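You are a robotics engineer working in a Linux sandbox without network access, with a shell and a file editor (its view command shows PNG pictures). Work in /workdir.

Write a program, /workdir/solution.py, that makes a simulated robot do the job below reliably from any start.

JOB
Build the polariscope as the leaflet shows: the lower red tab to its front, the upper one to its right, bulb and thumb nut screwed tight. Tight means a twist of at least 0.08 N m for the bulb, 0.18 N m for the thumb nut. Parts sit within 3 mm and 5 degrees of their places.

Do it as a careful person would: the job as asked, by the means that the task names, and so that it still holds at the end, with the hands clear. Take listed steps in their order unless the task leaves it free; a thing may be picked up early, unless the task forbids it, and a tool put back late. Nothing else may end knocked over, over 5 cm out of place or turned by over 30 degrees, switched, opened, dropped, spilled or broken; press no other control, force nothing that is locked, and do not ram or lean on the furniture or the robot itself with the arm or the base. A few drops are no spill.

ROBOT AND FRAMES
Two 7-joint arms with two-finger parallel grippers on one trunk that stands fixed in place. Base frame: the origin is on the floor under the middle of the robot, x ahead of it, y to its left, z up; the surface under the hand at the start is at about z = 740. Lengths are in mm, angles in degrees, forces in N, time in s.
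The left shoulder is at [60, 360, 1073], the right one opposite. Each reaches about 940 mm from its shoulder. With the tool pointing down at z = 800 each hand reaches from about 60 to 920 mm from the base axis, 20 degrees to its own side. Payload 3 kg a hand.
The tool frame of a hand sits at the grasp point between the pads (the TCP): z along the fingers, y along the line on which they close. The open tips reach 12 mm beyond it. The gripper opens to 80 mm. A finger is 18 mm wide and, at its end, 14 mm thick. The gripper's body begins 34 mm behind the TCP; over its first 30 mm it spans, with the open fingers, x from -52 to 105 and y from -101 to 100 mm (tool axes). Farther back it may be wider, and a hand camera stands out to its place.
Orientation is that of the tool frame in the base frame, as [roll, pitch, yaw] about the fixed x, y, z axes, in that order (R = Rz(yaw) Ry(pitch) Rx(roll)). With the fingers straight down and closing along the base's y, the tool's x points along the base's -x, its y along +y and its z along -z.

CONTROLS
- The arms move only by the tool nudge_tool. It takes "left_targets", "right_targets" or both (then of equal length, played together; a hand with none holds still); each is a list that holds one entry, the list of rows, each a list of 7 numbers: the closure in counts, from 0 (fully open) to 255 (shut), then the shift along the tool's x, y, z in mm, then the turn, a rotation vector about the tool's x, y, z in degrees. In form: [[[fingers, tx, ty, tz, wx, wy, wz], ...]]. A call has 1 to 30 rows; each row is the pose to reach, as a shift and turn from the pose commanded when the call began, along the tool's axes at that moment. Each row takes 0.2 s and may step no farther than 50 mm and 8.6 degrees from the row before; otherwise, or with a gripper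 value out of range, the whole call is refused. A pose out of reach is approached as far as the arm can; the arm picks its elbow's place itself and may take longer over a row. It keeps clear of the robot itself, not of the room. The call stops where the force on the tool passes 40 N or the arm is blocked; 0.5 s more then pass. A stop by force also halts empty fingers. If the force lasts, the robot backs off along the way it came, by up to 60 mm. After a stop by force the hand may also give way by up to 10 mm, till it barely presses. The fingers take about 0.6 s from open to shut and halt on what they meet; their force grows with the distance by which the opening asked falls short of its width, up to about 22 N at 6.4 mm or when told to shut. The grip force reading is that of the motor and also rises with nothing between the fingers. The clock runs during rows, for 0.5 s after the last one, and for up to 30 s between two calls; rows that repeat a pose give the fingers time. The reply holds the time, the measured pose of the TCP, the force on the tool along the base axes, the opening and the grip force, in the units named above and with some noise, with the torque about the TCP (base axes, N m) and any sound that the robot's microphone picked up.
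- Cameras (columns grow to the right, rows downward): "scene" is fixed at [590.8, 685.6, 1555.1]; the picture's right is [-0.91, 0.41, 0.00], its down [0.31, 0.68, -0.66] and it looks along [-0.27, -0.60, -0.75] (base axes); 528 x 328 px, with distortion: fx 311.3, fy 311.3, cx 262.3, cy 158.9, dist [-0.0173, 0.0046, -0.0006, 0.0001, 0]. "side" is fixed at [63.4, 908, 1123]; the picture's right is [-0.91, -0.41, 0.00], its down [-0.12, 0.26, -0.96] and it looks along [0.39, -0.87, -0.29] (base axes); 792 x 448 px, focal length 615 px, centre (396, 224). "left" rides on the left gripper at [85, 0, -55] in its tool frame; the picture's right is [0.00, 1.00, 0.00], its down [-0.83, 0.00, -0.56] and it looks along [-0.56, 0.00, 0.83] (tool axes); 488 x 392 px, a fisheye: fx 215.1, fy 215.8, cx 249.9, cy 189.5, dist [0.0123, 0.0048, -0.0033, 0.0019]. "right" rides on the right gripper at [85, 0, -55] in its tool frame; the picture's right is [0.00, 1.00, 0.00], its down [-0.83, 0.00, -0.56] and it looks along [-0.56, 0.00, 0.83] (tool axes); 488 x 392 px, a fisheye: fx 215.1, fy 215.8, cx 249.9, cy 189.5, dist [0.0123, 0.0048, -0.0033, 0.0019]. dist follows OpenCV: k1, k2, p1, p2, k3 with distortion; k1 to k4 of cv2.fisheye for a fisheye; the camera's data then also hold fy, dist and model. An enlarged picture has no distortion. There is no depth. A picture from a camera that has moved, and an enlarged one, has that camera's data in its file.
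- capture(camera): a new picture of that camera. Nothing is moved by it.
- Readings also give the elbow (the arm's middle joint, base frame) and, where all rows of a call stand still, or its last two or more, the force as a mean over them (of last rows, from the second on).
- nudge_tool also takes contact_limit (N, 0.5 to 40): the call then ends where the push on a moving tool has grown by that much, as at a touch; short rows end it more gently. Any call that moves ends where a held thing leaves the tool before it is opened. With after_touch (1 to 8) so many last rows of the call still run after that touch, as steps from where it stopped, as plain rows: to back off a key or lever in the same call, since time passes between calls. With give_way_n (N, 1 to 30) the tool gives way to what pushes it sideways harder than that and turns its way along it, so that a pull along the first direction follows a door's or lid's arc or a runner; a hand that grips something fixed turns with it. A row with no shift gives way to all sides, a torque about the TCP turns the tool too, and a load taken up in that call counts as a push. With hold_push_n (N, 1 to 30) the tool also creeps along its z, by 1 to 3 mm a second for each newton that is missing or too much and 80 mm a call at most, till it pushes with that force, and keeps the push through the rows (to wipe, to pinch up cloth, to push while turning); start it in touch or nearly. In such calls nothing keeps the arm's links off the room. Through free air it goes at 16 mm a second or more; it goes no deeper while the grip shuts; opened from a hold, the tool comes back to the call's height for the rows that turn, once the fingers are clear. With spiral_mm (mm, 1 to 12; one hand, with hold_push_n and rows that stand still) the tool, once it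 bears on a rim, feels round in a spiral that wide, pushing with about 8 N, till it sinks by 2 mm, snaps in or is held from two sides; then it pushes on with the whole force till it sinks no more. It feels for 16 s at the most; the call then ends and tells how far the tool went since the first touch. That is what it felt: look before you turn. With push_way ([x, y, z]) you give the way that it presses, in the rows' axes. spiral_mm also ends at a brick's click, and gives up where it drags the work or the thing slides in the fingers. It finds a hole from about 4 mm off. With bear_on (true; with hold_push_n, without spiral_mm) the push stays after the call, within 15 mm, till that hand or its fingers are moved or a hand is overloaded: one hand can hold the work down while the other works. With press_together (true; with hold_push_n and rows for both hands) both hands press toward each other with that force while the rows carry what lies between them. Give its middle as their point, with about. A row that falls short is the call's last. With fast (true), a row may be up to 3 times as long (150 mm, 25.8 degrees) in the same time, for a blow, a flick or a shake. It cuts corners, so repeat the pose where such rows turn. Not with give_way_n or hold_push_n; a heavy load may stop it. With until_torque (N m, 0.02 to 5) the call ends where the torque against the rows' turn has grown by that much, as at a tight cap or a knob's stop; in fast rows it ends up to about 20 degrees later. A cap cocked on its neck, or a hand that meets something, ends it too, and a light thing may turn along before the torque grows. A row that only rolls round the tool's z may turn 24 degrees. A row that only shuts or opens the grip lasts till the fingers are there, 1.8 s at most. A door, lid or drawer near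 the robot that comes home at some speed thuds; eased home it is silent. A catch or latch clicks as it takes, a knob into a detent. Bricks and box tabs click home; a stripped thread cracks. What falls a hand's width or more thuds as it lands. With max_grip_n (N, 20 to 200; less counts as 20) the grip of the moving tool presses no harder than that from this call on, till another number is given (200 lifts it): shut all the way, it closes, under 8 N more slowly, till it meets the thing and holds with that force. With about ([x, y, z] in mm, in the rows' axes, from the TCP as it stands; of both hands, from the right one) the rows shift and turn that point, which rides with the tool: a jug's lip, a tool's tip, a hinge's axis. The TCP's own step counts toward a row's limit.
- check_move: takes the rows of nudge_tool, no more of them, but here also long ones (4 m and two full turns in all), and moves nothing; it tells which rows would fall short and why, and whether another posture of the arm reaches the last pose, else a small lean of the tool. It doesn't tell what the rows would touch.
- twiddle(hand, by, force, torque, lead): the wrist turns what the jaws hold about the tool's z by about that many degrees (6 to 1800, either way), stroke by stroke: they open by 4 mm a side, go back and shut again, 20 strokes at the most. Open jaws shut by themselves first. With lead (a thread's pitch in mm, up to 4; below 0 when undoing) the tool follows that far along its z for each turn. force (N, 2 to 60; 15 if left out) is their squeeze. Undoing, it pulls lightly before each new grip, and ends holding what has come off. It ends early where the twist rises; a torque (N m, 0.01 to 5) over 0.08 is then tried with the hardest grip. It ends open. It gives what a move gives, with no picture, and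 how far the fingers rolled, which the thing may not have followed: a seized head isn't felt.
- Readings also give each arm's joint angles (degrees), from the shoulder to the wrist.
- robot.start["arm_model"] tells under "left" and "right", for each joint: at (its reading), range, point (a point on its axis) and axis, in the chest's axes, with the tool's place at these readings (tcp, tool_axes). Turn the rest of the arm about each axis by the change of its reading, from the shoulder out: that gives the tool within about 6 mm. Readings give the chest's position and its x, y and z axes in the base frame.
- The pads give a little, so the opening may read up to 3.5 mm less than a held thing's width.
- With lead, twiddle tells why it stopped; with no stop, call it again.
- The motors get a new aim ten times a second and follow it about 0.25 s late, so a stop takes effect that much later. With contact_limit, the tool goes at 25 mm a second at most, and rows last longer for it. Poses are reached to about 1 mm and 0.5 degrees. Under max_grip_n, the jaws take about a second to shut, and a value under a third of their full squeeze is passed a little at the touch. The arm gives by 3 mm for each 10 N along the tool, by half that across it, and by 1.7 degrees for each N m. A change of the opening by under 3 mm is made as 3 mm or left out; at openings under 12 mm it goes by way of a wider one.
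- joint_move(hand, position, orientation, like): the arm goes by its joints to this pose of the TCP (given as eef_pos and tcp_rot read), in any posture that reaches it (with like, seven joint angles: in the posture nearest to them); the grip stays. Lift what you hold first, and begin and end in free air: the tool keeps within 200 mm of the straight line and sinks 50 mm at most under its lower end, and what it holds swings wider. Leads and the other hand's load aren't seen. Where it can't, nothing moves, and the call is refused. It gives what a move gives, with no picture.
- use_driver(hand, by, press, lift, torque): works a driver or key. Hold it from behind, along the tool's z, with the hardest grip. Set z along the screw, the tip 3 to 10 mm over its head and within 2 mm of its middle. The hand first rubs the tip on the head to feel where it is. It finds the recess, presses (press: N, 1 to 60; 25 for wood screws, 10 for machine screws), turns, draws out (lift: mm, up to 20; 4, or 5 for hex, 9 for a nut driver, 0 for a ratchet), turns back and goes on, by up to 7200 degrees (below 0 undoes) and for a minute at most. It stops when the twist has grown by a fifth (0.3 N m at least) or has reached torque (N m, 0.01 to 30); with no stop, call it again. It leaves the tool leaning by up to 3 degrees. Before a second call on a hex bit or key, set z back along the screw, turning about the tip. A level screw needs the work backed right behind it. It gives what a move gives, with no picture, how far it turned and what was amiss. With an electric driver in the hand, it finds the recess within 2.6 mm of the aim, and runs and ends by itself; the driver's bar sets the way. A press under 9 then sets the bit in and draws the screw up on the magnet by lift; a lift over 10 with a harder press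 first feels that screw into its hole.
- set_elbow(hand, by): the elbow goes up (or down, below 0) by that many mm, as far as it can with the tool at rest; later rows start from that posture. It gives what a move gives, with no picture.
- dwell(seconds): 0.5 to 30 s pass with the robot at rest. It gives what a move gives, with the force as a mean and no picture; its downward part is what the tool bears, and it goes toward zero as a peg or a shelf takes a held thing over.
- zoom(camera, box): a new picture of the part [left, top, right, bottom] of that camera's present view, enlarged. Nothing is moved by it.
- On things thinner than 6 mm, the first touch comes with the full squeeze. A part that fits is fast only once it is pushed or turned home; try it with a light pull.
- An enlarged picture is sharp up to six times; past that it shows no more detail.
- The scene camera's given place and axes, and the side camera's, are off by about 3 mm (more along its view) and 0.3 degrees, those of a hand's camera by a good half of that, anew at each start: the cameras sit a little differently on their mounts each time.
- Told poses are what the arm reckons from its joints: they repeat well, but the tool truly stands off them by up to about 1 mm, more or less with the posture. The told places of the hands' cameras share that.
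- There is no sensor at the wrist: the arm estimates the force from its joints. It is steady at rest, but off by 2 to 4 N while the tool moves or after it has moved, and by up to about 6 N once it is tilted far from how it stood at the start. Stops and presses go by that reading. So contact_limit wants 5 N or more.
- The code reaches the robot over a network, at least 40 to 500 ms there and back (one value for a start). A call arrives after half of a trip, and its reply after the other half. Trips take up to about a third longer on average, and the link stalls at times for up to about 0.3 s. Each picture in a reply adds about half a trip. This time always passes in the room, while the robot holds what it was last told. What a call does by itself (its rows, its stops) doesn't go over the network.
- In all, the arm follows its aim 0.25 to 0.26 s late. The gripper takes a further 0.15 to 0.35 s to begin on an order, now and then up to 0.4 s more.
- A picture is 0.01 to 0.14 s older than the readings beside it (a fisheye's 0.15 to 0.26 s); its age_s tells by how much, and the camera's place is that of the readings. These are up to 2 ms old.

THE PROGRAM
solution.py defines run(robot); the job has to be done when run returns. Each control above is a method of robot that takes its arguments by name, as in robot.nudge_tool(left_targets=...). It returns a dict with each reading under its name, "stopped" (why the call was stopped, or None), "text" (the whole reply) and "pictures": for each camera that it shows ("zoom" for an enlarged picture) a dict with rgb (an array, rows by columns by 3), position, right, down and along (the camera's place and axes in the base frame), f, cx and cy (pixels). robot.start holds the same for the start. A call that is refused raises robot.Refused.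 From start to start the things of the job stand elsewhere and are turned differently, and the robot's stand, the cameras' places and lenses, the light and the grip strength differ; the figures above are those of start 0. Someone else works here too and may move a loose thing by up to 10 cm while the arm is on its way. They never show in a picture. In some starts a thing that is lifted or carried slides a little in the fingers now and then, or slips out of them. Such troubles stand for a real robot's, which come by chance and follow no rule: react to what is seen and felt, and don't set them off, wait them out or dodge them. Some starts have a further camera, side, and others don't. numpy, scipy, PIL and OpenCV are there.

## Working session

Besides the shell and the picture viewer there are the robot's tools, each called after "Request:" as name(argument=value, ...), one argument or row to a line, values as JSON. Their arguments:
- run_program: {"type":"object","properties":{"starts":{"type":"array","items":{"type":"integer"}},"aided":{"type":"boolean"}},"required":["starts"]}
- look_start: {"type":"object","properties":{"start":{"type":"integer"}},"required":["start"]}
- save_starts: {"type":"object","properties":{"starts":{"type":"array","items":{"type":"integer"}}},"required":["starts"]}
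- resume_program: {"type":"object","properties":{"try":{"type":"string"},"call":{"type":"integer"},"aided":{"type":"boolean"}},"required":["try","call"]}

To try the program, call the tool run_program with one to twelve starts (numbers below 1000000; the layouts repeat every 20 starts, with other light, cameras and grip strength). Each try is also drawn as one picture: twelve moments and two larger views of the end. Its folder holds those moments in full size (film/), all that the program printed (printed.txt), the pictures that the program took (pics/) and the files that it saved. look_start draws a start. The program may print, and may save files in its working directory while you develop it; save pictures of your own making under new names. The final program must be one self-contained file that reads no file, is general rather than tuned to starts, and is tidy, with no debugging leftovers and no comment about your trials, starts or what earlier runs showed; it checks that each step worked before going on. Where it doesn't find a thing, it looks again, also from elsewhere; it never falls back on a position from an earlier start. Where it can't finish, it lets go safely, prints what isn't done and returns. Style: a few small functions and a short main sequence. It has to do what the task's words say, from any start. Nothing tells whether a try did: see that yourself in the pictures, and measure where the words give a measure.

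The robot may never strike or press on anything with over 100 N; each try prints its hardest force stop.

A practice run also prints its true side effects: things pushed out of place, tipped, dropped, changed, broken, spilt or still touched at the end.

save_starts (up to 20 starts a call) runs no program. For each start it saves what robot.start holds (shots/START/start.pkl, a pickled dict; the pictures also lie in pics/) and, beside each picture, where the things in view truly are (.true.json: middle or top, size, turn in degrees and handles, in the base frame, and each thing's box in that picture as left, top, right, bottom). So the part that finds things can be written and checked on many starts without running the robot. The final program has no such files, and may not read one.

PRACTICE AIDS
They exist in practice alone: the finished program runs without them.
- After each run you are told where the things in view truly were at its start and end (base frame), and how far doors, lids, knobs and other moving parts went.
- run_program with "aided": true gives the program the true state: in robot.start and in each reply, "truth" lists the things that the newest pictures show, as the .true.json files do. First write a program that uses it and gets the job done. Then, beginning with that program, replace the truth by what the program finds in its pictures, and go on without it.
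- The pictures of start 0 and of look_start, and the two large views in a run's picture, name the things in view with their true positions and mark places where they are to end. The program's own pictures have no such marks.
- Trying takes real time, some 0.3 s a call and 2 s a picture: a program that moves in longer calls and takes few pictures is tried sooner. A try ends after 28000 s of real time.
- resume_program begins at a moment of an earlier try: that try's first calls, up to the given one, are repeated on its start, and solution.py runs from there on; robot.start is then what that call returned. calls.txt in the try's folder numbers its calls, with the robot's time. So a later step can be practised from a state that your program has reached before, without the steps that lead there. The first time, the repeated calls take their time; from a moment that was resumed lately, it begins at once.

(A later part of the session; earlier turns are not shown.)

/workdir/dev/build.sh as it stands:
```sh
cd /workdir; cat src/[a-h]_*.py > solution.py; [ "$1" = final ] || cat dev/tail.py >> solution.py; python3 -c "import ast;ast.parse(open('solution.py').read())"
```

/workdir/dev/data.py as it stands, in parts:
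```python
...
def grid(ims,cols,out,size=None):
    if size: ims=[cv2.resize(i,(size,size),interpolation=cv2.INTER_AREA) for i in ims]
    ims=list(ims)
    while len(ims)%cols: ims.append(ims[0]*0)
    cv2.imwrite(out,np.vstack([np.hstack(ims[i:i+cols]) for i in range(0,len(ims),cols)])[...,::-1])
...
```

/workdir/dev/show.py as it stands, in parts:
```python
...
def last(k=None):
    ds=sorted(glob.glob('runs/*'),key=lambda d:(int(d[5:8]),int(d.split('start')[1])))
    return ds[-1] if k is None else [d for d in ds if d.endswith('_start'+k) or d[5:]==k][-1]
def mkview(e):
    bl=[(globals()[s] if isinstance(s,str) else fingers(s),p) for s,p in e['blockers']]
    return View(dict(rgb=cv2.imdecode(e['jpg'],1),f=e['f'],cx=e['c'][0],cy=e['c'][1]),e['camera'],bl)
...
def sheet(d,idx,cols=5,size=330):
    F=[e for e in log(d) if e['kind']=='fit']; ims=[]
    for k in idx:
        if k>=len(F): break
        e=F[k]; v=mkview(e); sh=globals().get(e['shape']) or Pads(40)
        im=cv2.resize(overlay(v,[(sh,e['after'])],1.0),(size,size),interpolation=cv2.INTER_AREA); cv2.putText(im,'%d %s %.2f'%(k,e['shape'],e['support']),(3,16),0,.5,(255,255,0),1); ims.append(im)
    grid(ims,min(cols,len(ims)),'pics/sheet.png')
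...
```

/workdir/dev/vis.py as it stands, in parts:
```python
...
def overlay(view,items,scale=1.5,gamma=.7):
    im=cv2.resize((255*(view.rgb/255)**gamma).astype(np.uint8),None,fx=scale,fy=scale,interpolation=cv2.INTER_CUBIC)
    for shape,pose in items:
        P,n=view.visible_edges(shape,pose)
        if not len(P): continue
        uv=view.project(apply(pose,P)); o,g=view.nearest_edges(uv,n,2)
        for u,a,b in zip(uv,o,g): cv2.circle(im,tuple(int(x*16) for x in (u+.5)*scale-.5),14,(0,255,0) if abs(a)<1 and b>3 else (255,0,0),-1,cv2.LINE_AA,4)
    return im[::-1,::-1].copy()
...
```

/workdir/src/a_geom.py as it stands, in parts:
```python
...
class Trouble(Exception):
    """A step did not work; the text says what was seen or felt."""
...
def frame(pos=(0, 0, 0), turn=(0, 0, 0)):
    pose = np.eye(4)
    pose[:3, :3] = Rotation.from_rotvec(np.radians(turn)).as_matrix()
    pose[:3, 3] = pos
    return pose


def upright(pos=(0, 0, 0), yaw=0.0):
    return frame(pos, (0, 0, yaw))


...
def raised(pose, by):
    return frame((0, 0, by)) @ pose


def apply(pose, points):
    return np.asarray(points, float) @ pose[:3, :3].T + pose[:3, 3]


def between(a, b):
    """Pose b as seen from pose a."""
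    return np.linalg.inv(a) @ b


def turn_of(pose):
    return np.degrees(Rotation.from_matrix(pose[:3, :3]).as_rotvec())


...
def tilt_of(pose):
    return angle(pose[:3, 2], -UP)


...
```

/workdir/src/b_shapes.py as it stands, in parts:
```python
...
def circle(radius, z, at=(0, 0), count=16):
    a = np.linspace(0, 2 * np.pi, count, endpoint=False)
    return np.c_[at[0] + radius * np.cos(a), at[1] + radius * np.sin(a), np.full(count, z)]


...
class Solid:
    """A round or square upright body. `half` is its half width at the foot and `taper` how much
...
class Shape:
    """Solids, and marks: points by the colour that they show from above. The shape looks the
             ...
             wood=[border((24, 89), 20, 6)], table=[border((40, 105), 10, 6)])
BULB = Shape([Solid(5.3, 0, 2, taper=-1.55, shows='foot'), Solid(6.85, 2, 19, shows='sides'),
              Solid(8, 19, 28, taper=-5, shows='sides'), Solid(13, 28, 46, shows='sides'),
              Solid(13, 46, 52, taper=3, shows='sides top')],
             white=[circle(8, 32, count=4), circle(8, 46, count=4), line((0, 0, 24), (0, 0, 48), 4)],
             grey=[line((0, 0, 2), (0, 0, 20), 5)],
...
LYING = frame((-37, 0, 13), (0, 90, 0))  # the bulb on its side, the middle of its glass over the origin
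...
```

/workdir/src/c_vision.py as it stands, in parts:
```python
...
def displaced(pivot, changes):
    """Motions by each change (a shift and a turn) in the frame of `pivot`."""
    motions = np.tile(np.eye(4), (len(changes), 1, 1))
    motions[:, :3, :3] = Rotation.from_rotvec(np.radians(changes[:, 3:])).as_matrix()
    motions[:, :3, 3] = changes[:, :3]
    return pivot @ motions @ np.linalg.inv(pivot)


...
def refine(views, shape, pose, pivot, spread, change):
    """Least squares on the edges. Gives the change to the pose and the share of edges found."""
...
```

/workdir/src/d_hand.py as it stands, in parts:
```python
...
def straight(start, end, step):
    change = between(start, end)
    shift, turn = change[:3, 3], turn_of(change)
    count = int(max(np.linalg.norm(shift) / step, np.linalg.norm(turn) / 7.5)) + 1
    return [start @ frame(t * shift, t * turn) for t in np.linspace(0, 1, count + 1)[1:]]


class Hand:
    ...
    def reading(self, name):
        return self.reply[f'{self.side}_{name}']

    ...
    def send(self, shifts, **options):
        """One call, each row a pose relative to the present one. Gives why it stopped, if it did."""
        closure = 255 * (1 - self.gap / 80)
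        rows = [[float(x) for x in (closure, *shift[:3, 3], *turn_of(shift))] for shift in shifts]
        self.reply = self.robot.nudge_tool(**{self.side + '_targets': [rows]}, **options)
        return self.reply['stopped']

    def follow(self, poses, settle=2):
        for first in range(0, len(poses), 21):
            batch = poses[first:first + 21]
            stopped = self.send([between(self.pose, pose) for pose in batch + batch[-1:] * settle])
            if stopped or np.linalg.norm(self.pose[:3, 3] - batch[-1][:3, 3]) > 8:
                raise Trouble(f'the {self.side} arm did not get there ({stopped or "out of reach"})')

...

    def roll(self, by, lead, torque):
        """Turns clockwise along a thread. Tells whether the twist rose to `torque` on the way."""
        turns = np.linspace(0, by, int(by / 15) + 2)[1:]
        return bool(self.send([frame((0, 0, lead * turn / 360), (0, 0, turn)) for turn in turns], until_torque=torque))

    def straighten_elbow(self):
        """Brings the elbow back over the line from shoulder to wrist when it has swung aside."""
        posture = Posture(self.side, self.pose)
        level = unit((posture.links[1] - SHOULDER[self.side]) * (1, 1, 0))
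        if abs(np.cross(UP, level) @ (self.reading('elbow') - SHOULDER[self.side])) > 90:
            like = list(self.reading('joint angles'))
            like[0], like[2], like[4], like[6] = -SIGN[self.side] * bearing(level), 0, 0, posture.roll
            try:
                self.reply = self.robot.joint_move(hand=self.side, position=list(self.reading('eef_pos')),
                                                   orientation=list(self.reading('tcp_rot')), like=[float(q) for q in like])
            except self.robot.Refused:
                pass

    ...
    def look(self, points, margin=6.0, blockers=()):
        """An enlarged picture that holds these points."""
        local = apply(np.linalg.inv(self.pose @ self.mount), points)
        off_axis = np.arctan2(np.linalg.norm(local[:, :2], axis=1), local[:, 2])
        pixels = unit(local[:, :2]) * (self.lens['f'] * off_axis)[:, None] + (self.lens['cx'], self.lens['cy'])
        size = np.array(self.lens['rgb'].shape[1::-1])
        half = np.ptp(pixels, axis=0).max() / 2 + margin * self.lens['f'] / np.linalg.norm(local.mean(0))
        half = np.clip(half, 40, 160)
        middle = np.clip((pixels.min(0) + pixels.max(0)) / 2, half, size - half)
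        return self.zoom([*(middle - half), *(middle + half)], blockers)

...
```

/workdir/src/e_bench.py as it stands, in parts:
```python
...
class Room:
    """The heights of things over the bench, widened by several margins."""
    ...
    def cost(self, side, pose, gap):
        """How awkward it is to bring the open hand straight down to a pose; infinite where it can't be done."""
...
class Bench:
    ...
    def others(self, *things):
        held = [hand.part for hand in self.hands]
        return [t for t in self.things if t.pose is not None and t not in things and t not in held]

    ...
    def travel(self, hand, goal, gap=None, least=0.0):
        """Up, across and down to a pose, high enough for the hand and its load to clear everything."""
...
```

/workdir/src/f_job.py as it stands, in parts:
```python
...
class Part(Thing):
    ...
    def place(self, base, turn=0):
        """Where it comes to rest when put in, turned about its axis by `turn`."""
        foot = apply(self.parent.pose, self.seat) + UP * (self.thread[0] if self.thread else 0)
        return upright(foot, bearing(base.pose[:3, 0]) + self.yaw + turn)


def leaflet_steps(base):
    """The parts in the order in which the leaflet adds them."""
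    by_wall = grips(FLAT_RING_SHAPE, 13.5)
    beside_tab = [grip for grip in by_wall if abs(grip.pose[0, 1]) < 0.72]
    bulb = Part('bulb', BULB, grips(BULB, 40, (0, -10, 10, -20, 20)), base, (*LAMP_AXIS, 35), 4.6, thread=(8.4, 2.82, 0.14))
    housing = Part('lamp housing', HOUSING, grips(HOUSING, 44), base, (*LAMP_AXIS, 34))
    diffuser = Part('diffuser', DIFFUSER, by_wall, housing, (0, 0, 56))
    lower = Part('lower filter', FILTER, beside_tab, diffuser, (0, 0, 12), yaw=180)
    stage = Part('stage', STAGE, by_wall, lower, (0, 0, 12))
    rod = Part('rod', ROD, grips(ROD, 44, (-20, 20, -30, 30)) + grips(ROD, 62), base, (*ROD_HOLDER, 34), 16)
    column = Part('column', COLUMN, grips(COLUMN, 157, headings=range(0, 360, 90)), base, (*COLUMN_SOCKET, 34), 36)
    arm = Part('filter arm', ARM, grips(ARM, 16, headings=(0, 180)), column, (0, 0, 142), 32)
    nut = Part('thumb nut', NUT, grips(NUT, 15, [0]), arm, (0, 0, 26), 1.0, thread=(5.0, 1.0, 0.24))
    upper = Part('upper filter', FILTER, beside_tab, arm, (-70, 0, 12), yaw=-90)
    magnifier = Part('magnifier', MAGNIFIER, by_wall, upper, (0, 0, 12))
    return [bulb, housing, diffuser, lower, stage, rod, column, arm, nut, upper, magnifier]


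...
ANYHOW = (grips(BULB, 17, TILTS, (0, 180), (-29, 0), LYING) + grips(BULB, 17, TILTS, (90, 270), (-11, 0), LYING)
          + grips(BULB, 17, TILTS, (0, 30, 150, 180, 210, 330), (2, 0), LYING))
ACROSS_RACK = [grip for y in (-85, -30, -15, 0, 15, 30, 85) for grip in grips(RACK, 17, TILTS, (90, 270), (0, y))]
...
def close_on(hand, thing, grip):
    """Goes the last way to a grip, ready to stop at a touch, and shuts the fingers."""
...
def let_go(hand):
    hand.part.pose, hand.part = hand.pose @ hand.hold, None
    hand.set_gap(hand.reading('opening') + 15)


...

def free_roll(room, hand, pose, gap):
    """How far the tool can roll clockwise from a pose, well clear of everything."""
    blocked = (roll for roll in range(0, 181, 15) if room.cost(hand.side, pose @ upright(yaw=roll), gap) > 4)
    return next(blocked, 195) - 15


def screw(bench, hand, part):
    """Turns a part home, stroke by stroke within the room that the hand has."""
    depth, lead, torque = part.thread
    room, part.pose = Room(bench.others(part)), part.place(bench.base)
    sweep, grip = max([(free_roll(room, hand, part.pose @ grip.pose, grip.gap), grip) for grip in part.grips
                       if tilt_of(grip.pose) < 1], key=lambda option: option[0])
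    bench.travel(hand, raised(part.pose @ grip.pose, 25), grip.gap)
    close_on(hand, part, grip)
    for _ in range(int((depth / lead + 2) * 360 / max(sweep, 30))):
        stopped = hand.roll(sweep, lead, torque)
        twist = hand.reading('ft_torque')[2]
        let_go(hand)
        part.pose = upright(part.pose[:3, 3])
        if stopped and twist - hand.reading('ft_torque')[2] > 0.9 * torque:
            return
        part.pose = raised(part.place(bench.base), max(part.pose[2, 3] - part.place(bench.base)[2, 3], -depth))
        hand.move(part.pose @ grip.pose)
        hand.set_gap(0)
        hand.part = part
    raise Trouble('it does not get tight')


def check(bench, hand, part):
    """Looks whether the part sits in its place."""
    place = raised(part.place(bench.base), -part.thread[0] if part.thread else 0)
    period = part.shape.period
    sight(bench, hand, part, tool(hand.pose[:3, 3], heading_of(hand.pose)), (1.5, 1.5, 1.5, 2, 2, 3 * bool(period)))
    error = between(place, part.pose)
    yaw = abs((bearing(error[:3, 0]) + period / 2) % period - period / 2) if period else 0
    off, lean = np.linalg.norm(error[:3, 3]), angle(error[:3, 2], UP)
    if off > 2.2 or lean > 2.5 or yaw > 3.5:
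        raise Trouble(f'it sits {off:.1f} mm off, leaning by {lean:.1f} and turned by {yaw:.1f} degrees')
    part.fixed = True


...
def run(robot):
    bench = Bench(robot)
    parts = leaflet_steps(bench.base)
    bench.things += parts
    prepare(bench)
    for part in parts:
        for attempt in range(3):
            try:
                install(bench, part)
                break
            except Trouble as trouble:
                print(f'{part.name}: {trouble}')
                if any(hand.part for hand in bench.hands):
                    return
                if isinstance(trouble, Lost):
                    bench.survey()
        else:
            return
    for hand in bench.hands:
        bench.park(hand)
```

View /workdir/pics/sheet.png

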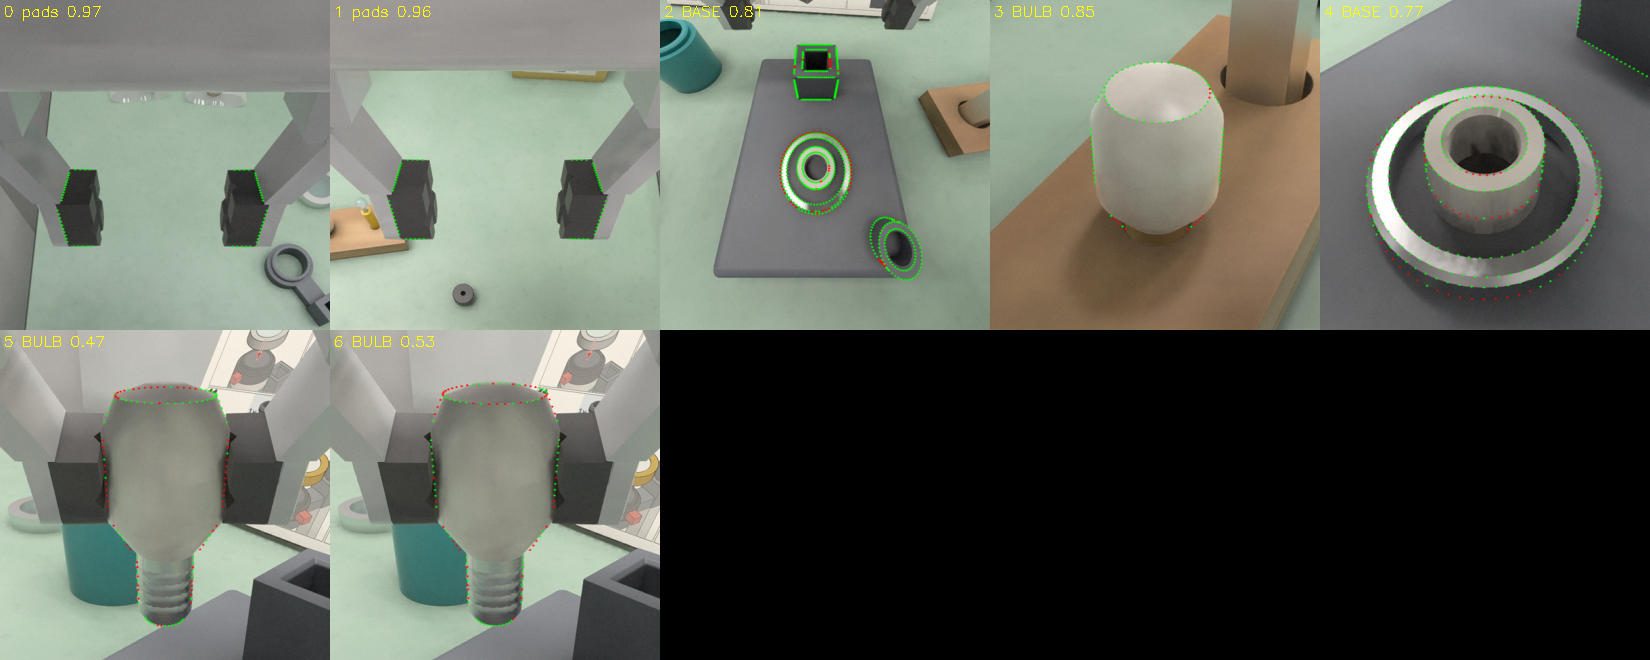

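```bash
cd /workdir; cat > dev/bulbfit.py <<'EOF'
from show import *
F=[e for e in log('runs/018_start17') if e['kind']=='fit']
V=[mkview(F[3]),mkview(F[5])]; P=[F[3]['before'].copy(),F[5]['before'].copy()]
print(V[1].rgb.shape, V[1].focal)
def mk(p):
    rt,zt,zs,zl,zn,rn,rc,rp,zp,R=p
    return Shape([Solid(rp,0,zp,taper=rp-rc,shows='foot'),Solid(rc,zp,zn,shows='sides'),Solid(rn,zn,zl,taper=rn-R,shows='sides'),Solid(R,zl,zs,shows='sides'),Solid(R,zs,zt,taper=R-rt,shows='sides top')],step=6)
def score(p,P):
    sh=mk(p); tot=0; Q=[]
    for v,q,sp in zip(V,P,[(1,1,.15,.1,.1,0),(1,.3,.5,1,1,.3)]):
        sp=np.maximum(sp,.01); ch,s=refine([v],sh,q,frame(apply(q,(0,0,30))),sp,np.zeros(6)); tot+=s; Q.append(displaced(frame(apply(q,(0,0,30))),ch[None])[0]@q)
    return tot,Q
P[0][:2,3]=F[3]['after'][:2,3]; P[1]=F[5]['after']
p=np.array([9.5,52,44,31,19,7,6.6,5.3,2,13.]); best,Q=score(p,P)
for st in (1,.5,.25,.12):
  for it in range(3):
    P=[Q[0].copy(),Q[1]]; P[0][2,3]=746; best,Q=score(p,P)
    for k in range(len(p)):
        if k==1: continue
        for sg in (1,-1):
            q=p.copy(); q[k]+=sg*st*(1 if k in(2,3,4,8) else .4); s,QQ=score(q,P)
            if s>best: best,p,Q=s,q,QQ
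  print(best,p,Q[0][:3,3],between(F[5]['before'],Q[1])[:3,3],turn_of(between(F[5]['before'],Q[1])))
sh=mk(p); grid([overlay(v,[(sh,q)],1.7) for v,q in zip(V,Q)],2,'pics/sheet.png',760)
EOF
python3 dev/bulbfit.py
```

```text
(488, 488, 3) 660.5
1.175106332120498 [ 9.5 52.  46.  29.  21.   7.   7.   4.5  2.  12.6] [ 552.45 -242.33  746.06] [-0.39  1.62 -0.27] [ 0.99  0.85 -0.01]
1.4591209510884504 [ 9.7 52.  46.  29.  21.5  7.2  7.   4.5  2.  12.6] [ 552.47 -242.35  745.95] [-0.21  1.59 -0.25] [1.61 0.01 0.  ]
1.4656222909223904 [ 9.7  52.   46.   28.75 21.5   7.1   7.    4.6   2.   12.6 ] [ 552.45 -242.3   745.93] [-0.24  1.7  -0.25] [1.64 0.01 0.  ]
1.468625938112303 [ 9.65 52.   46.12 28.87 21.5   7.1   7.    4.6   1.88 12.6 ] [ 552.5  -242.34  745.98] [-0.23  1.71 -0.25] [1.68 0.03 0.  ]
```

View /workdir/pics/sheet.png

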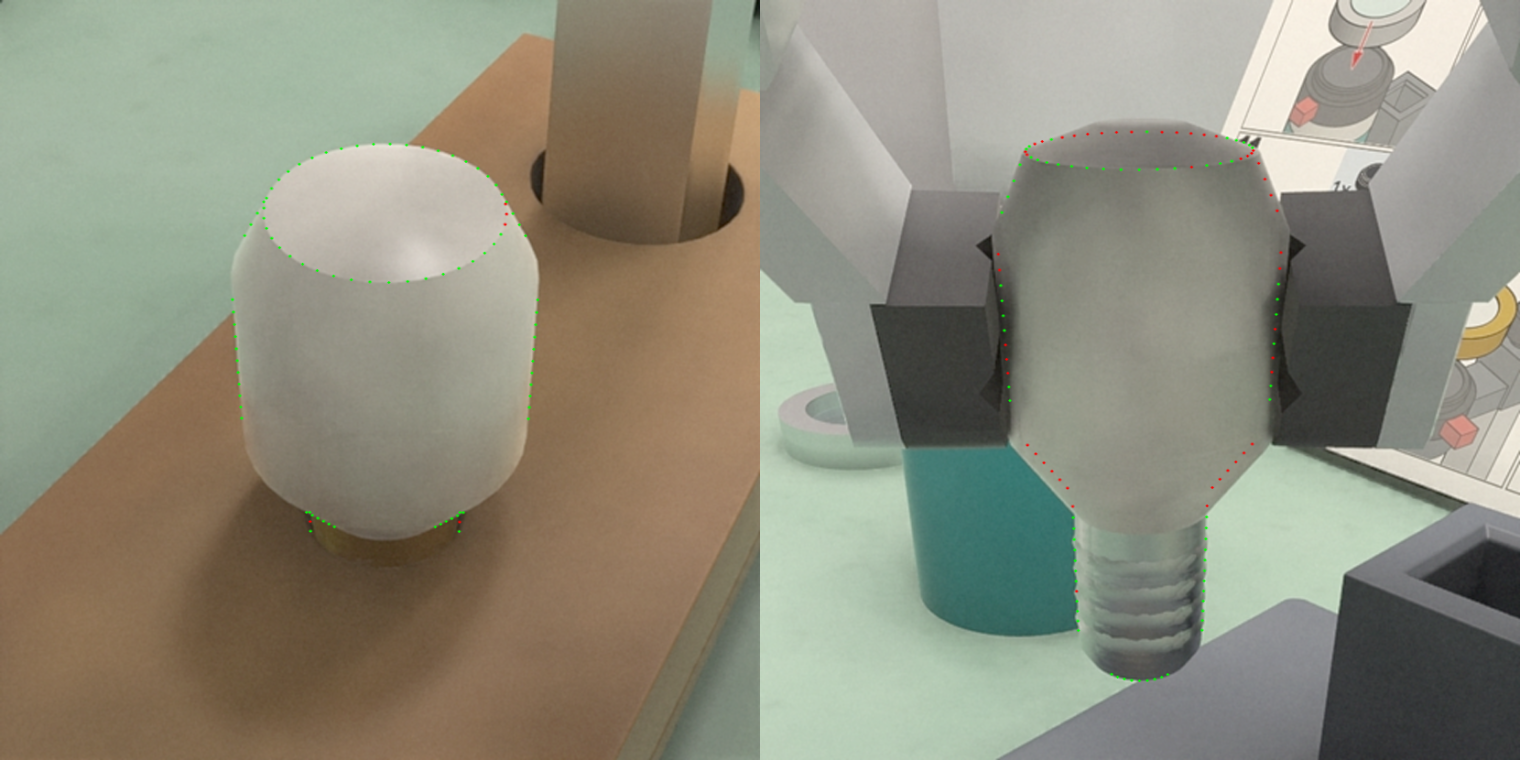

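```bash
cd /workdir; sed -i 's/p=np.array(\[9.5,52,44,31,19,7,6.6,5.3,2,13.\])/p=np.array([10,50,44,28,19,7.3,7,5,2,13.])/; s/if k==1: continue/if k==9: continue/; s/in(2,3,4,8)/in(1,2,3,4,8)/' dev/bulbfit.py; python3 dev/bulbfit.py
```

```text
(488, 488, 3) 660.5
1.4030708360488264 [10.  50.  44.  26.  20.   8.5  7.   5.4  2.  13. ] [ 550.59 -239.97  745.87] [-0.08  1.41  0.51] [ 1.03 -0.81  0.02]
1.4010006248342082 [10.  50.  44.  26.  20.   8.5  7.   5.6  2.  13. ] [ 550.59 -239.95  745.87] [-0.11  1.52  0.57] [ 1.14 -0.68  0.02]
1.4153879262012248 [10.   50.   44.   26.   20.    8.4   7.    5.5   1.75 13.  ] [ 550.62 -239.97  745.89] [-0.07  1.37  0.58] [ 0.9  -0.7   0.02]
1.4393722704355352 [ 9.95 50.   44.   26.12 19.88  8.45  7.    5.55  1.75 13.  ] [ 550.62 -239.96  745.92] [-0.07  1.4   0.61] [ 0.97 -0.71  0.02]
```

```bash
cd /workdir; python3 - <<'EOF'
p='src/b_shapes.py'; s=open(p).read()
a=s.index("BULB = Shape("); b=s.index("             white=[circle(8, 32")
s=s[:a]+'''BULB = Shape([Solid(5.5, 0, 2, taper=-1.5, shows='foot'), Solid(7, 2, 18, shows='sides'),
              Solid(7, 18, 26, taper=-6, shows='sides'), Solid(13, 26, 44, shows='sides'),
              Solid(13, 44, 50, taper=3, shows='sides top'), Solid(10, 50, 52, taper=6, shows='')],
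'''+s[b:]
open(p,'w').write(s)
p='src/d_hand.py'; s=open(p).read()
s=s.replace('''        half = np.ptp(pixels, axis=0).max() / 2 + margin * self.lens['f'] / np.linalg.norm(local.mean(0))
        half = np.clip(half, 40, 160)
''','''        scale = self.lens['f'] / np.linalg.norm(local.mean(0))
        half = np.clip(max(np.ptp(pixels, axis=0).max() / 2 + margin * scale, 45 * scale), 40, 160)
''')
open(p,'w').write(s)
p='src/f_job.py'; s=open(p).read()
s=s.replace("330), (2, 0), LYING","330), (-2, 0), LYING")
open(p,'w').write(s)
EOF
sh dev/build.sh
```

```text
(no output)
```

Request:
run_program(
  starts=[17],
  aided=true,
)

```text
start 17: the program ran to its end; ended at 150 s after 67 calls; force stops 0; side effects: none; picture: runs/019_start17/film.png
truly, at the start (base frame, mm): lamp housing middle [601.0, 116.0, 771.0], turned -150.0 degrees; diffuser ring middle [471.0, 131.0, 749.0], turned 154.0 degrees; polarising filter middle [365.0, 186.0, 749.0], turned -174.0 degrees; stage ring middle [630.0, 237.0, 746.0], turned -88.0 degrees; conoscope rod middle [559.0, -300.0, 779.0], turned -82.0 degrees; square column middle [541.0, -176.0, 833.0], turned -82.0 degrees; filter arm middle [491.0, 273.0, 753.0], turned 122.0 degrees; polarising filter middle [379.0, -189.0, 749.0], turned 17.0 degrees; magnifier ring middle [374.0, -444.0, 746.0], turned -5.0 degrees; bulb middle [550.0, -241.0, 772.0], turned -82.0 degrees; thumb nut middle [470.0, -412.0, 748.0], turned -37.0 degrees; parts rack middle [550.0, -241.0, 750.0], turned -82.0 degrees; polariscope base middle [520.0, -30.0, 775.0], turned -90.0 degrees; leaflet middle [812.0, -4.0, 873.0], turned -95.0 degrees
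truly, at the end (base frame, mm): lamp housing middle [601.0, 116.0, 771.0], turned -150.0 degrees; diffuser ring middle [471.0, 131.0, 749.0], turned 154.0 degrees; polarising filter middle [365.0, 186.0, 749.0], turned -174.0 degrees; stage ring middle [630.0, 237.0, 746.0], turned -88.0 degrees; conoscope rod middle [559.0, -300.0, 779.0], turned -82.0 degrees; square column middle [541.0, -176.0, 833.0], turned -82.0 degrees; filter arm middle [491.0, 273.0, 753.0], turned 122.0 degrees; polarising filter middle [379.0, -189.0, 749.0], turned 17.0 degrees; magnifier ring middle [374.0, -444.0, 746.0], turned -5.0 degrees; bulb middle [495.0, -30.0, 802.0], turned 154.0 degrees; thumb nut middle [470.0, -412.0, 748.0], turned -37.0 degrees; polariscope base middle [520.0, -30.0, 775.0], turned -90.0 degrees; parts rack middle [550.0, -241.0, 750.0], turned -82.0 degrees; leaflet middle [812.0, -4.0, 873.0], turned -95.0 degrees
pose)
    ~~~~~~~~~^^^^^^^^^^^^^^^^^^^^^^^
  File "solution.py", line 568, in move
    self.follow(straight(self.pose, pose, step), settle)
    ~~~~~~~~~~~^^^^^^^^^^^^^^^^^^^^^^^^^^^^^^^^^^^^^^^^^
  File "solution.py", line 563, in follow
    stopped = self.send([between(self.pose, pose) for pose in batch + batch[-1:] * settle])
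  File "solution.py", line 557, in send
    self.reply = self.robot.nudge_tool(**{self.side + '_targets': [rows]}, **options)
                 ~~~~~~~~~~~~~~~~~~~~~^^^^^^^^^^^^^^^^^^^^^^^^^^^^^^^^^^^^^^^^^^^^^^^
  File "solution.py", line 1142, in call
    r = f(**kw); _R['n'] += 1; _R['t'] = r.get('time', _R['t'])
           ~~~~~~~~~~~~^^
Refused: row 1 steps farther than a row can; nothing moved
```

```bash
cd /workdir; python3 dev/show.py c - 26 | cut -c1-200
```

```text
runs/019_start17
   #26 r 21  [520.5, -14.5, 848.0] F [-0.5, -1.8, -0.2] Tz 0.02 o 25.0 
  f4 #27 BASE s0.89 d[0.2 0.2 0.6] r[-0.  -0.1  0. ] err[-0.3  0.7 -0.3]
  f5 #28 BULB s0.77 d[-0.6 -0.2 -2.3] r[ 0.3  0.3 -0. ] err[-1.2  0.3 -0.3]
  f6 #28 BULB s0.78 d[-0.3 -0.1 -2.6] r[0.3 0.2 0.1] err[-1.   0.5 -0.6]
   #29 r 6  [495.0, -29.4, 839.4] F [0.8, -0.6, -0.3] Tz -0.01 o 25.0 
   #30 r 3  [495.2, -29.3, 833.5] F [-0.2, -1.4, 0.4] Tz 0.1 o 25.0 
   #31 r 7 {'contact_limit': 8.0} [494.3, -29.4, 825.5] F [-0.5, -1.4, 1.1] Tz 0.04 o 25.0 stopped in row 7 (right hand): the force on the tool changed by as muc
   #32 r 2  [494.3, -29.4, 825.5] F [-0.4, -1.2, 0.8] Tz 0.04 o 40.2 
#32 t69 screw right bulb
   #33 r 2  [494.5, -29.1, 862.2] F [1.0, -1.5, -0.7] Tz -0.13 o 40.2 
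   #34 r 19  [494.7, -29.3, 847.7] F [1.4, -1.6, -0.7] Tz 0.1 o 40.2 
   #35 r 10 {'contact_limit': 8.0} [494.7, -29.6, 823.4] F [0.6, -2.0, 0.0] Tz 0.15 o 40.2 
   #36 r 3  [494.9, -29.7, 822.4] F [0.6, -1.6, 0.3] Tz 0.14 o 40.2 
   #37 r 2  [494.9, -29.7, 822.5] F [0.9, -1.2, 0.2] Tz 0.14 o 25.4 
   #38 r 13 {'until_torque': 0.14} [494.2, -29.3, 821.5] F [-1.4, -2.5, 2.5] Tz 0.24 o 25.4 stopped in row 12 (right hand): the torque grew by the amount asked; t
   #39 r 2  [494.3, -29.3, 821.6] F [-0.1, -1.8, 1.3] Tz 0.21 o 40.2 
   #40 r 21  [494.5, -29.2, 821.1] F [-0.1, -2.1, -2.2] Tz 0.07 o 40.2 
   #41 r 2  [494.5, -29.2, 821.1] F [-0.2, -2.0, -1.8] Tz 0.09 o 25.7 
   #42 r 13 {'until_torque': 0.14} [494.6, -29.5, 819.3] F [-0.9, -0.2, -0.3] Tz 0.09 o 25.7 
   #43 r 2  [494.6, -29.5, 819.3] F [-0.3, -0.8, -0.2] Tz 0.11 o 41.0 
   #44 r 23  [494.6, -29.8, 819.6] F [0.6, -0.4, -1.3] Tz -0.05 o 41.0 
   #45 r 5  [494.5, -29.4, 819.8] F [1.0, -1.0, -1.1] Tz -0.06 o 41.0 
   #46 r 2  [494.5, -29.2, 819.9] F [1.2, -1.1, -1.0] Tz -0.08 o 25.7 
   #47 r 13 {'until_torque': 0.14} [494.5, -29.2, 819.5] F [0.1, -0.4, 1.7] Tz 0.02 o 25.4 stopped in row 6 (right hand): the torque grew by the amount asked; th
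   #48 r 2  [494.5, -29.3, 819.5] F [0.7, -0.2, 0.3] Tz 0.0 o 40.6 
   #49 r 10  [495.0, -29.6, 819.5] F [0.3, -0.1, -1.8] Tz 0.06 o 40.6 
   #50 r 2  [494.8, -29.6, 819.6] F [-0.7, -0.5, -1.2] Tz 0.05 o 25.4 
   #51 r 13 {'until_torque': 0.14} [494.2, -29.0, 818.3] F [-0.7, 0.0, -0.4] Tz 0.2 o 25.4 stopped in row 13 (right hand): the torque grew by the amount asked; t
   #52 r 2  [494.2, -29.0, 818.3] F [0.4, -0.2, -0.7] Tz 0.18 o 40.6 
   #53 r 23  [494.4, -29.5, 818.6] F [-0.2, -0.4, -2.0] Tz 0.04 o 40.6 
   #54 r 4  [495.1, -30.4, 818.3] F [0.4, -0.5, -1.4] Tz -0.03 o 40.6 
   #55 r 2  [494.5, -29.4, 818.4] F [0.0, -0.4, -1.0] Tz -0.01 o 25.4 
   #56 r 13 {'until_torque': 0.14} [494.5, -29.4, 818.1] F [0.4, -0.4, -0.1] Tz 0.05 o 25.4 stopped in row 4 (right hand): the torque grew by the amount asked; th
   #57 r 2  [494.4, -29.4, 818.1] F [0.3, -0.6, -1.0] Tz 0.04 o 40.6 
   #58 r 7  [494.8, -30.1, 818.0] F [-0.1, -0.8, -1.1] Tz 0.03 o 40.6 
   #59 r 2  [494.9, -30.0, 818.1] F [1.0, -0.9, -0.9] Tz 0.02 o 25.4 
   #60 r 13 {'until_torque': 0.14} [494.1, -28.9, 817.0] F [-1.0, -0.4, 0.3] Tz 0.09 o 25.4 stopped in row 12 (right hand): the torque grew by the amount asked; t
   #61 r 2  [494.1, -28.9, 817.0] F [0.0, -0.9, 0.4] Tz 0.11 o 40.2 
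   #62 r 23  [494.8, -29.7, 816.9] F [-0.4, -0.7, -0.7] Tz 0.06 o 40.2 
   #63 r 2  [494.9, -29.7, 817.0] F [0.0, -0.4, -0.5] Tz 0.05 o 25.4 
   #64 r 13 {'until_torque': 0.14} [494.3, -29.0, 815.2] F [-3.1, 2.9, -0.8] Tz 0.01 o 25.4 
   #65 r 2  [494.3, -29.0, 815.2] F [-1.0, -0.3, -0.9] Tz 0.02 o 40.6 
   #66 r 23  [494.6, -29.1, 815.7] F [-1.1, -0.1, 0.1] Tz 0.04 o 40.6 
```

```bash
cd /workdir; python3 dev/show.py t - 17 25; python3 - <<'EOF'
p='src/d_hand.py'; s=open(p).read()
a=s.index("    def roll(self"); b=s.index("    def straighten_elbow")
s=s[:a]+'''    def roll(self, by, lead, torque):
        """Turns slowly along a thread till the twist has grown by `torque`. Gives how far it turned."""
        start, turns = self.pose, np.linspace(0, by, int(by / 6) + 2)[1:]
        self.send([frame((0, 0, lead * turn / 360), (0, 0, turn)) for turn in turns], until_torque=torque)
        return turn_of(between(start, self.pose))[2]

'''+s[b:]
s=s.replace('''            batch = poses[first:first + 21]
''','''            batch = straight(self.pose, poses[first], 45) + poses[first + 1:first + 21]
''')
open(p,'w').write(s)
p='src/f_job.py'; s=open(p).read()
a=s.index("def free_roll"); b=s.index("def check(")
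s=s[:a]+'''def free_roll(room, hand, pose, gap):
    """How far the tool can roll clockwise from a pose, well clear of everything."""
    blocked = (roll for roll in range(0, 166, 15) if room.cost(hand.side, pose @ upright(yaw=roll), gap) > 4)
    return next(blocked, 180) - 15


def screw(bench, hand, part):
    """Turns a part home, stroke by stroke within the room that the hand has. The twist that it bears
    shows in how much the wrist is relieved when the fingers open."""
    depth, lead, torque = part.thread
    room, start = Room(bench.others(part)), part.place(bench.base)
    sweep, grip = max([(free_roll(room, hand, start @ grip.pose, grip.gap), grip) for grip in part.grips
                       if tilt_of(grip.pose) < 1], key=lambda option: option[0])
    bench.travel(hand, raised(start @ grip.pose, 25), grip.gap)
    turned = 0
    while turned < (depth / lead + 3) * 360:
        part.pose = raised(start, -min(lead * turned / 360, depth))
        close_on(hand, part, grip)
        turned += max(hand.roll(sweep, lead, torque + 0.05), 20)
        twist = hand.reading('ft_torque')[2]
        let_go(hand)
        if twist - hand.reading('ft_torque')[2] > torque:
            return
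    raise Trouble('it does not get tight')


'''+s[b:]
s=s.replace("(8.4, 2.82, 0.14)","(8.4, 2.82, 0.12)").replace("(5.0, 1.0, 0.24)","(5.0, 1.0, 0.21)")
open(p,'w').write(s)
EOF
sh dev/build.sh
```

```text
runs/019_start17
  f2 #17 BASE s0.83 d[-0.2  0.1 -0.9] r[ 0.  -0.   0.1] err[-0.5  0.5 -0.9]
#17 t42 install bulb
  f3 #20 BULB s0.77 d[-0.1  0.4 -0.1] r[-0. -0.  0.] err[ 0.   1.3 -0.1]
```

Request:
run_program(
  starts=[17],
  aided=true,
)

```text
start 17: the program ran to its end; ended at 544 s after 365 calls; force stops 0; side effects: ps bulb is still touched; picture: runs/020_start17/film.png
truly, at the start (base frame, mm): lamp housing middle [601.0, 116.0, 771.0], turned -150.0 degrees; diffuser ring middle [471.0, 131.0, 749.0], turned 154.0 degrees; polarising filter middle [365.0, 186.0, 749.0], turned -174.0 degrees; stage ring middle [630.0, 237.0, 746.0], turned -88.0 degrees; conoscope rod middle [559.0, -300.0, 779.0], turned -82.0 degrees; square column middle [541.0, -176.0, 833.0], turned -82.0 degrees; filter arm middle [491.0, 273.0, 753.0], turned 122.0 degrees; polarising filter middle [379.0, -189.0, 749.0], turned 17.0 degrees; magnifier ring middle [374.0, -444.0, 746.0], turned -5.0 degrees; bulb middle [550.0, -241.0, 772.0], turned -82.0 degrees; thumb nut middle [470.0, -412.0, 748.0], turned -37.0 degrees; parts rack middle [550.0, -241.0, 750.0], turned -82.0 degrees; polariscope base middle [520.0, -30.0, 775.0], turned -90.0 degrees; leaflet middle [812.0, -4.0, 873.0], turned -95.0 degrees
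truly, at the end (base frame, mm): lamp housing middle [601.0, 116.0, 771.0], turned -150.0 degrees; diffuser ring middle [471.0, 131.0, 749.0], turned 154.0 degrees; polarising filter middle [365.0, 186.0, 749.0], turned -174.0 degrees; stage ring middle [630.0, 237.0, 746.0], turned -88.0 degrees; conoscope rod middle [559.0, -300.0, 779.0], turned -82.0 degrees; square column middle [541.0, -176.0, 833.0], turned -82.0 degrees; filter arm middle [491.0, 273.0, 753.0], turned 122.0 degrees; polarising filter middle [379.0, -189.0, 749.0], turned 17.0 degrees; magnifier ring middle [374.0, -444.0, 746.0], turned -5.0 degrees; bulb middle [519.0, -15.0, 832.0], turned -174.0 degrees; thumb nut middle [470.0, -412.0, 748.0], turned -37.0 degrees; polariscope base middle [535.0, -24.0, 801.0], turned -101.0 degrees; parts rack middle [550.0, -241.0, 750.0], turned -82.0 degrees; leaflet middle [812.0, -4.0, 873.0], turned -95.0 degrees
bulb: it does not get tight
bulb: the base does not show
```

```bash
cd /workdir; cat > dev/strokes.py <<'EOF'
from show import *
d=last(sys.argv[1] if len(sys.argv)>1 else None); L=[e for e in log(d) if e['kind']=='call' and e['name']=='nudge_tool']; out=[]
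for a,e,n in zip(L,L[1:],L[2:]):
    if 'until_torque' in e['args']:
        s='left' if 'left_targets' in e['args'] else 'right'; r=lambda x,k:x['reply'][s+'_'+k]
        out.append('#%d %d° z%.1f Fz%.1f T %.2f>%.2f>%.2f%s'%(e['n'],(r(a,'tcp_rot')[2]-r(e,'tcp_rot')[2])%360,r(e,'eef_pos')[2],r(e,'wrist_force')[2],r(a,'ft_torque')[2],r(e,'ft_torque')[2],r(n,'ft_torque')[2],' stop' if e['reply']['stopped'] else '')); txt=e['reply']['stopped'] or locals().get('txt')
print(' | '.join(out[:int(sys.argv[2]) if len(sys.argv)>2 else 99])); print(txt)
EOF
python3 dev/strokes.py 17 30
```

```text
#39 165° z821.3 Fz-1.3 T 0.11>0.11>0.07 | #44 40° z822.1 Fz-0.5 T 0.00>0.13>0.13 stop | #49 84° z820.1 Fz-0.2 T -0.05>0.12>0.13 stop | #54 86° z820.3 Fz-0.6 T 0.01>0.21>0.21 stop | #59 20° z819.9 Fz-0.6 T 0.00>0.11>0.11 stop | #64 165° z818.0 Fz-0.5 T 0.06>0.03>0.01 | #69 165° z817.1 Fz-0.5 T -0.01>0.08>0.06 | #74 84° z816.8 Fz-1.6 T 0.02>0.07>0.06 stop | #79 165° z814.3 Fz-0.6 T 0.08>0.08>0.07 | #84 102° z814.5 Fz-1.2 T 0.08>-0.01>0.09 stop | #89 2° z814.8 Fz-0.4 T 0.05>-0.01>0.04 stop | #94 9° z813.6 Fz-1.0 T 0.07>-0.03>0.03 stop | #99 4° z814.5 Fz-0.5 T -0.06>-0.07>-0.03 stop | #104 6° z814.6 Fz-0.8 T 0.03>0.11>0.11 stop | #109 4° z814.5 Fz-0.8 T 0.02>0.03>-0.01 stop | #114 5° z814.5 Fz0.4 T 0.01>0.04>0.07 stop | #119 4° z814.3 Fz-1.0 T 0.00>-0.04>0.00 stop | #124 5° z815.2 Fz-2.5 T -0.06>-0.17>-0.13 stop | #129 4° z815.1 Fz0.2 T -0.10>-0.12>-0.07 stop | #134 3° z815.1 Fz-1.1 T -0.02>-0.06>0.01 stop | #139 5° z814.7 Fz-1.2 T 0.12>-0.11>0.02 stop | #144 4° z814.1 Fz-0.5 T 0.04>-0.10>-0.03 stop | #149 3° z815.1 Fz0.3 T -0.06>-0.02>-0.02 stop | #154 2° z814.4 Fz-1.3 T -0.14>-0.18>-0.10 stop | #159 3° z814.4 Fz-1.2 T -0.02>-0.17>-0.08 stop | #164 3° z814.6 Fz0.6 T -0.05>-0.07>0.00 stop |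 #169 4° z814.6 Fz0.4 T 0.02>-0.04>0.04 stop | #174 6° z814.6 Fz-0.2 T 0.04>0.05>0.08 stop | #179 5° z814.7 Fz-0.8 T 0.02>-0.11>-0.04 stop | #184 4° z813.8 Fz-0.6 T -0.04>0.02>0.05 stop
stopped in row 3 (right hand): the torque grew by the amount asked; the commanded pose is now the measured one
```

```bash
cd /workdir; python3 dev/show.py c - 352 | cut -c1-150; python3 dev/show.py c - 40 48 | cut -c1-130
```

```text
runs/020_start17
   #352 r 3  [495.1, -28.7, 813.9] F [-0.1, -0.2, -1.4] Tz 0.12 o 40.2 
   #353 r 2  [494.4, -29.2, 814.0] F [-4.4, -1.4, 0.3] Tz 0.08 o 25.4 
   #354 r 28 {'until_torque': 0.16999999999999998} [494.2, -30.0, 814.1] F [-0.3, 0.7, -1.2] Tz 0.02 o 25.4 stopped in row 3 (right hand): the torque 
   #355 r 2  [494.3, -30.0, 814.2] F [0.4, -0.1, -1.2] Tz 0.07 o 40.2 
  TROUBLE it does not get tight
#355 t526 install bulb
   #356 r 2  [494.5, -29.9, 853.7] F [-0.5, -1.7, -1.8] Tz -0.02 o 40.2 
   #357 r 14  [517.6, -11.3, 867.9] F [0.0, -1.0, -2.3] Tz -0.02 o 40.2 
  f7 #358 BULB s0.78 d[-0.2  1.1  0.3] r[ 0. -0.  0.] err[-0.2  1.  -0.6]
   #359 r 7  [494.4, -29.0, 839.6] F [-0.2, -1.2, 0.1] Tz 0.18 o 40.2 
   #360 r 10 {'contact_limit': 8.0} [494.0, -29.1, 814.7] F [0.6, -0.3, 0.4] Tz 0.26 o 40.2 
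   #361 r 3  [493.9, -29.2, 814.7] F [1.4, -1.4, 0.2] Tz 0.24 o 40.2 
   #362 r 2  [493.8, -29.0, 814.8] F [0.8, -0.9, -0.1] Tz 0.24 o 25.0 
   #363 r 5  [493.5, -29.3, 839.2] F [-0.8, -0.9, -17.5] Tz -0.11 o 25.4 
   #364 r 7  [520.8, -13.8, 847.7] F [-0.6, -1.9, -18.0] Tz 0.06 o 25.4 
  f8 #365 BASE s0.09 d[-0.7 -3.  -0.5] r[-0.   0.  -0.2] err[-15.9  -8.    0. ]
  TROUBLE the base does not show
runs/020_start17
   #40 r 2  [494.4, -29.3, 821.4] F [-0.4, -0.6, -1.4] Tz 0.07 o 40.6 
   #41 r 23 {'contact_limit': 8.0} [494.7, -28.9, 821.4] F [-0.4, -0.5, -0.8] Tz 0.03 o 40.6 
   #42 r 3  [493.9, -29.3, 822.3] F [0.0, -1.1, -1.6] Tz -0.01 o 40.6 
   #43 r 2  [494.2, -29.2, 822.4] F [0.9, -0.3, -0.6] Tz 0.0 o 25.0 
   #44 r 28 {'until_torque': 0.16999999999999998} [494.2, -29.2, 822.1] F [0.8, -1.0, -0.5] Tz 0.13 o 25.0 stopped in row 8 (right
   #45 r 2  [494.1, -29.2, 822.1] F [0.5, -0.8, -0.9] Tz 0.13 o 40.2 
   #46 r 7 {'contact_limit': 8.0} [495.7, -29.3, 821.5] F [0.6, -0.7, -0.9] Tz -0.06 o 40.2 
   #47 r 3  [494.2, -28.9, 820.6] F [-0.2, -0.6, -0.9] Tz -0.02 o 40.2 
   #48 r 2  [494.2, -28.8, 820.8] F [0.2, -0.2, -0.6] Tz -0.05 o 25.4 
```

```bash
cd /workdir; python3 - <<'EOF'
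p='src/f_job.py'; s=open(p).read()
a=s.index("def screw("); b=s.index("def check(")
s=s[:a]+'''def screw(bench, hand, part):
    """Turns a part home, stroke by stroke within the room that the hand has. The torque reading
    wanders, so the part counts as tight only when two fresh strokes in a row are stopped at once."""
    depth, lead, torque = part.thread
    room, start = Room(bench.others(part)), part.place(bench.base)
    sweep, grip = max([(free_roll(room, hand, start @ grip.pose, grip.gap), grip) for grip in part.grips
                       if tilt_of(grip.pose) < 1], key=lambda option: option[0])
    bench.travel(hand, raised(start @ grip.pose, 25), grip.gap)
    strokes = []
    while sum(strokes) < (depth / lead + 3) * 360:
        part.pose = raised(start, -min(lead * sum(strokes) / 360, depth))
        close_on(hand, part, grip)
        strokes.append(hand.roll(sweep, lead, torque))
        let_go(hand)
        if len(strokes) > 1 and max(strokes[-2:]) < 15:
            return
    raise Trouble('it does not get tight')


'''+s[b:]
s=s.replace("(8.4, 2.82, 0.12)","(8.4, 2.82, 0.17)").replace("(5.0, 1.0, 0.21)","(5.0, 1.0, 0.25)")
s=s.replace('''                if any(hand.part for hand in bench.hands):
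''','''                if any(hand.part for hand in bench.hands) or part.thread:
''')
open(p,'w').write(s)
EOF
sh dev/build.sh
```

```text
(no output)
```

Request:
run_program(
  starts=[17],
  aided=true,
)

```text
start 17: the program ran to its end; ended at 863 s after 394 calls; force stops 0; side effects: none; picture: runs/021_start17/film.png
truly, at the start (base frame, mm): lamp housing middle [601.0, 116.0, 771.0], turned -150.0 degrees; diffuser ring middle [471.0, 131.0, 749.0], turned 154.0 degrees; polarising filter middle [365.0, 186.0, 749.0], turned -174.0 degrees; stage ring middle [630.0, 237.0, 746.0], turned -88.0 degrees; conoscope rod middle [559.0, -300.0, 779.0], turned -82.0 degrees; square column middle [541.0, -176.0, 833.0], turned -82.0 degrees; filter arm middle [491.0, 273.0, 753.0], turned 122.0 degrees; polarising filter middle [379.0, -189.0, 749.0], turned 17.0 degrees; magnifier ring middle [374.0, -444.0, 746.0], turned -5.0 degrees; bulb middle [550.0, -241.0, 772.0], turned -82.0 degrees; thumb nut middle [470.0, -412.0, 748.0], turned -37.0 degrees; parts rack middle [550.0, -241.0, 750.0], turned -82.0 degrees; polariscope base middle [520.0, -30.0, 775.0], turned -90.0 degrees; leaflet middle [812.0, -4.0, 873.0], turned -95.0 degrees
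truly, at the end (base frame, mm): lamp housing middle [495.0, -30.0, 805.0], turned -120.0 degrees; diffuser ring middle [496.0, -30.0, 839.0], turned 138.0 degrees; polarising filter middle [365.0, 186.0, 749.0], turned -174.0 degrees; stage ring middle [496.0, -31.0, 861.0], turned -119.0 degrees; conoscope rod middle [458.0, -73.0, 807.0], turned -164.0 degrees; square column middle [564.0, -30.0, 861.0], turned -89.0 degrees; filter arm middle [522.0, -31.0, 929.0], turned -89.0 degrees; polarising filter middle [490.0, -31.0, 852.0], turned -91.0 degrees; magnifier ring middle [374.0, -444.0, 746.0], turned -5.0 degrees; bulb middle [495.0, -30.0, 801.0], turned -9.0 degrees; thumb nut middle [564.0, -30.0, 950.0], turned 158.0 degrees; polariscope base middle [520.0, -30.0, 775.0], turned -90.0 degrees; leaflet middle [812.0, -4.0, 873.0], turned -95.0 degrees; parts rack middle [550.0, -241.0, 750.0], turned -82.0 degrees
thumb nut: it sits 3.0 mm off, leaning by 2.9 and turned by 0.0 degrees
```

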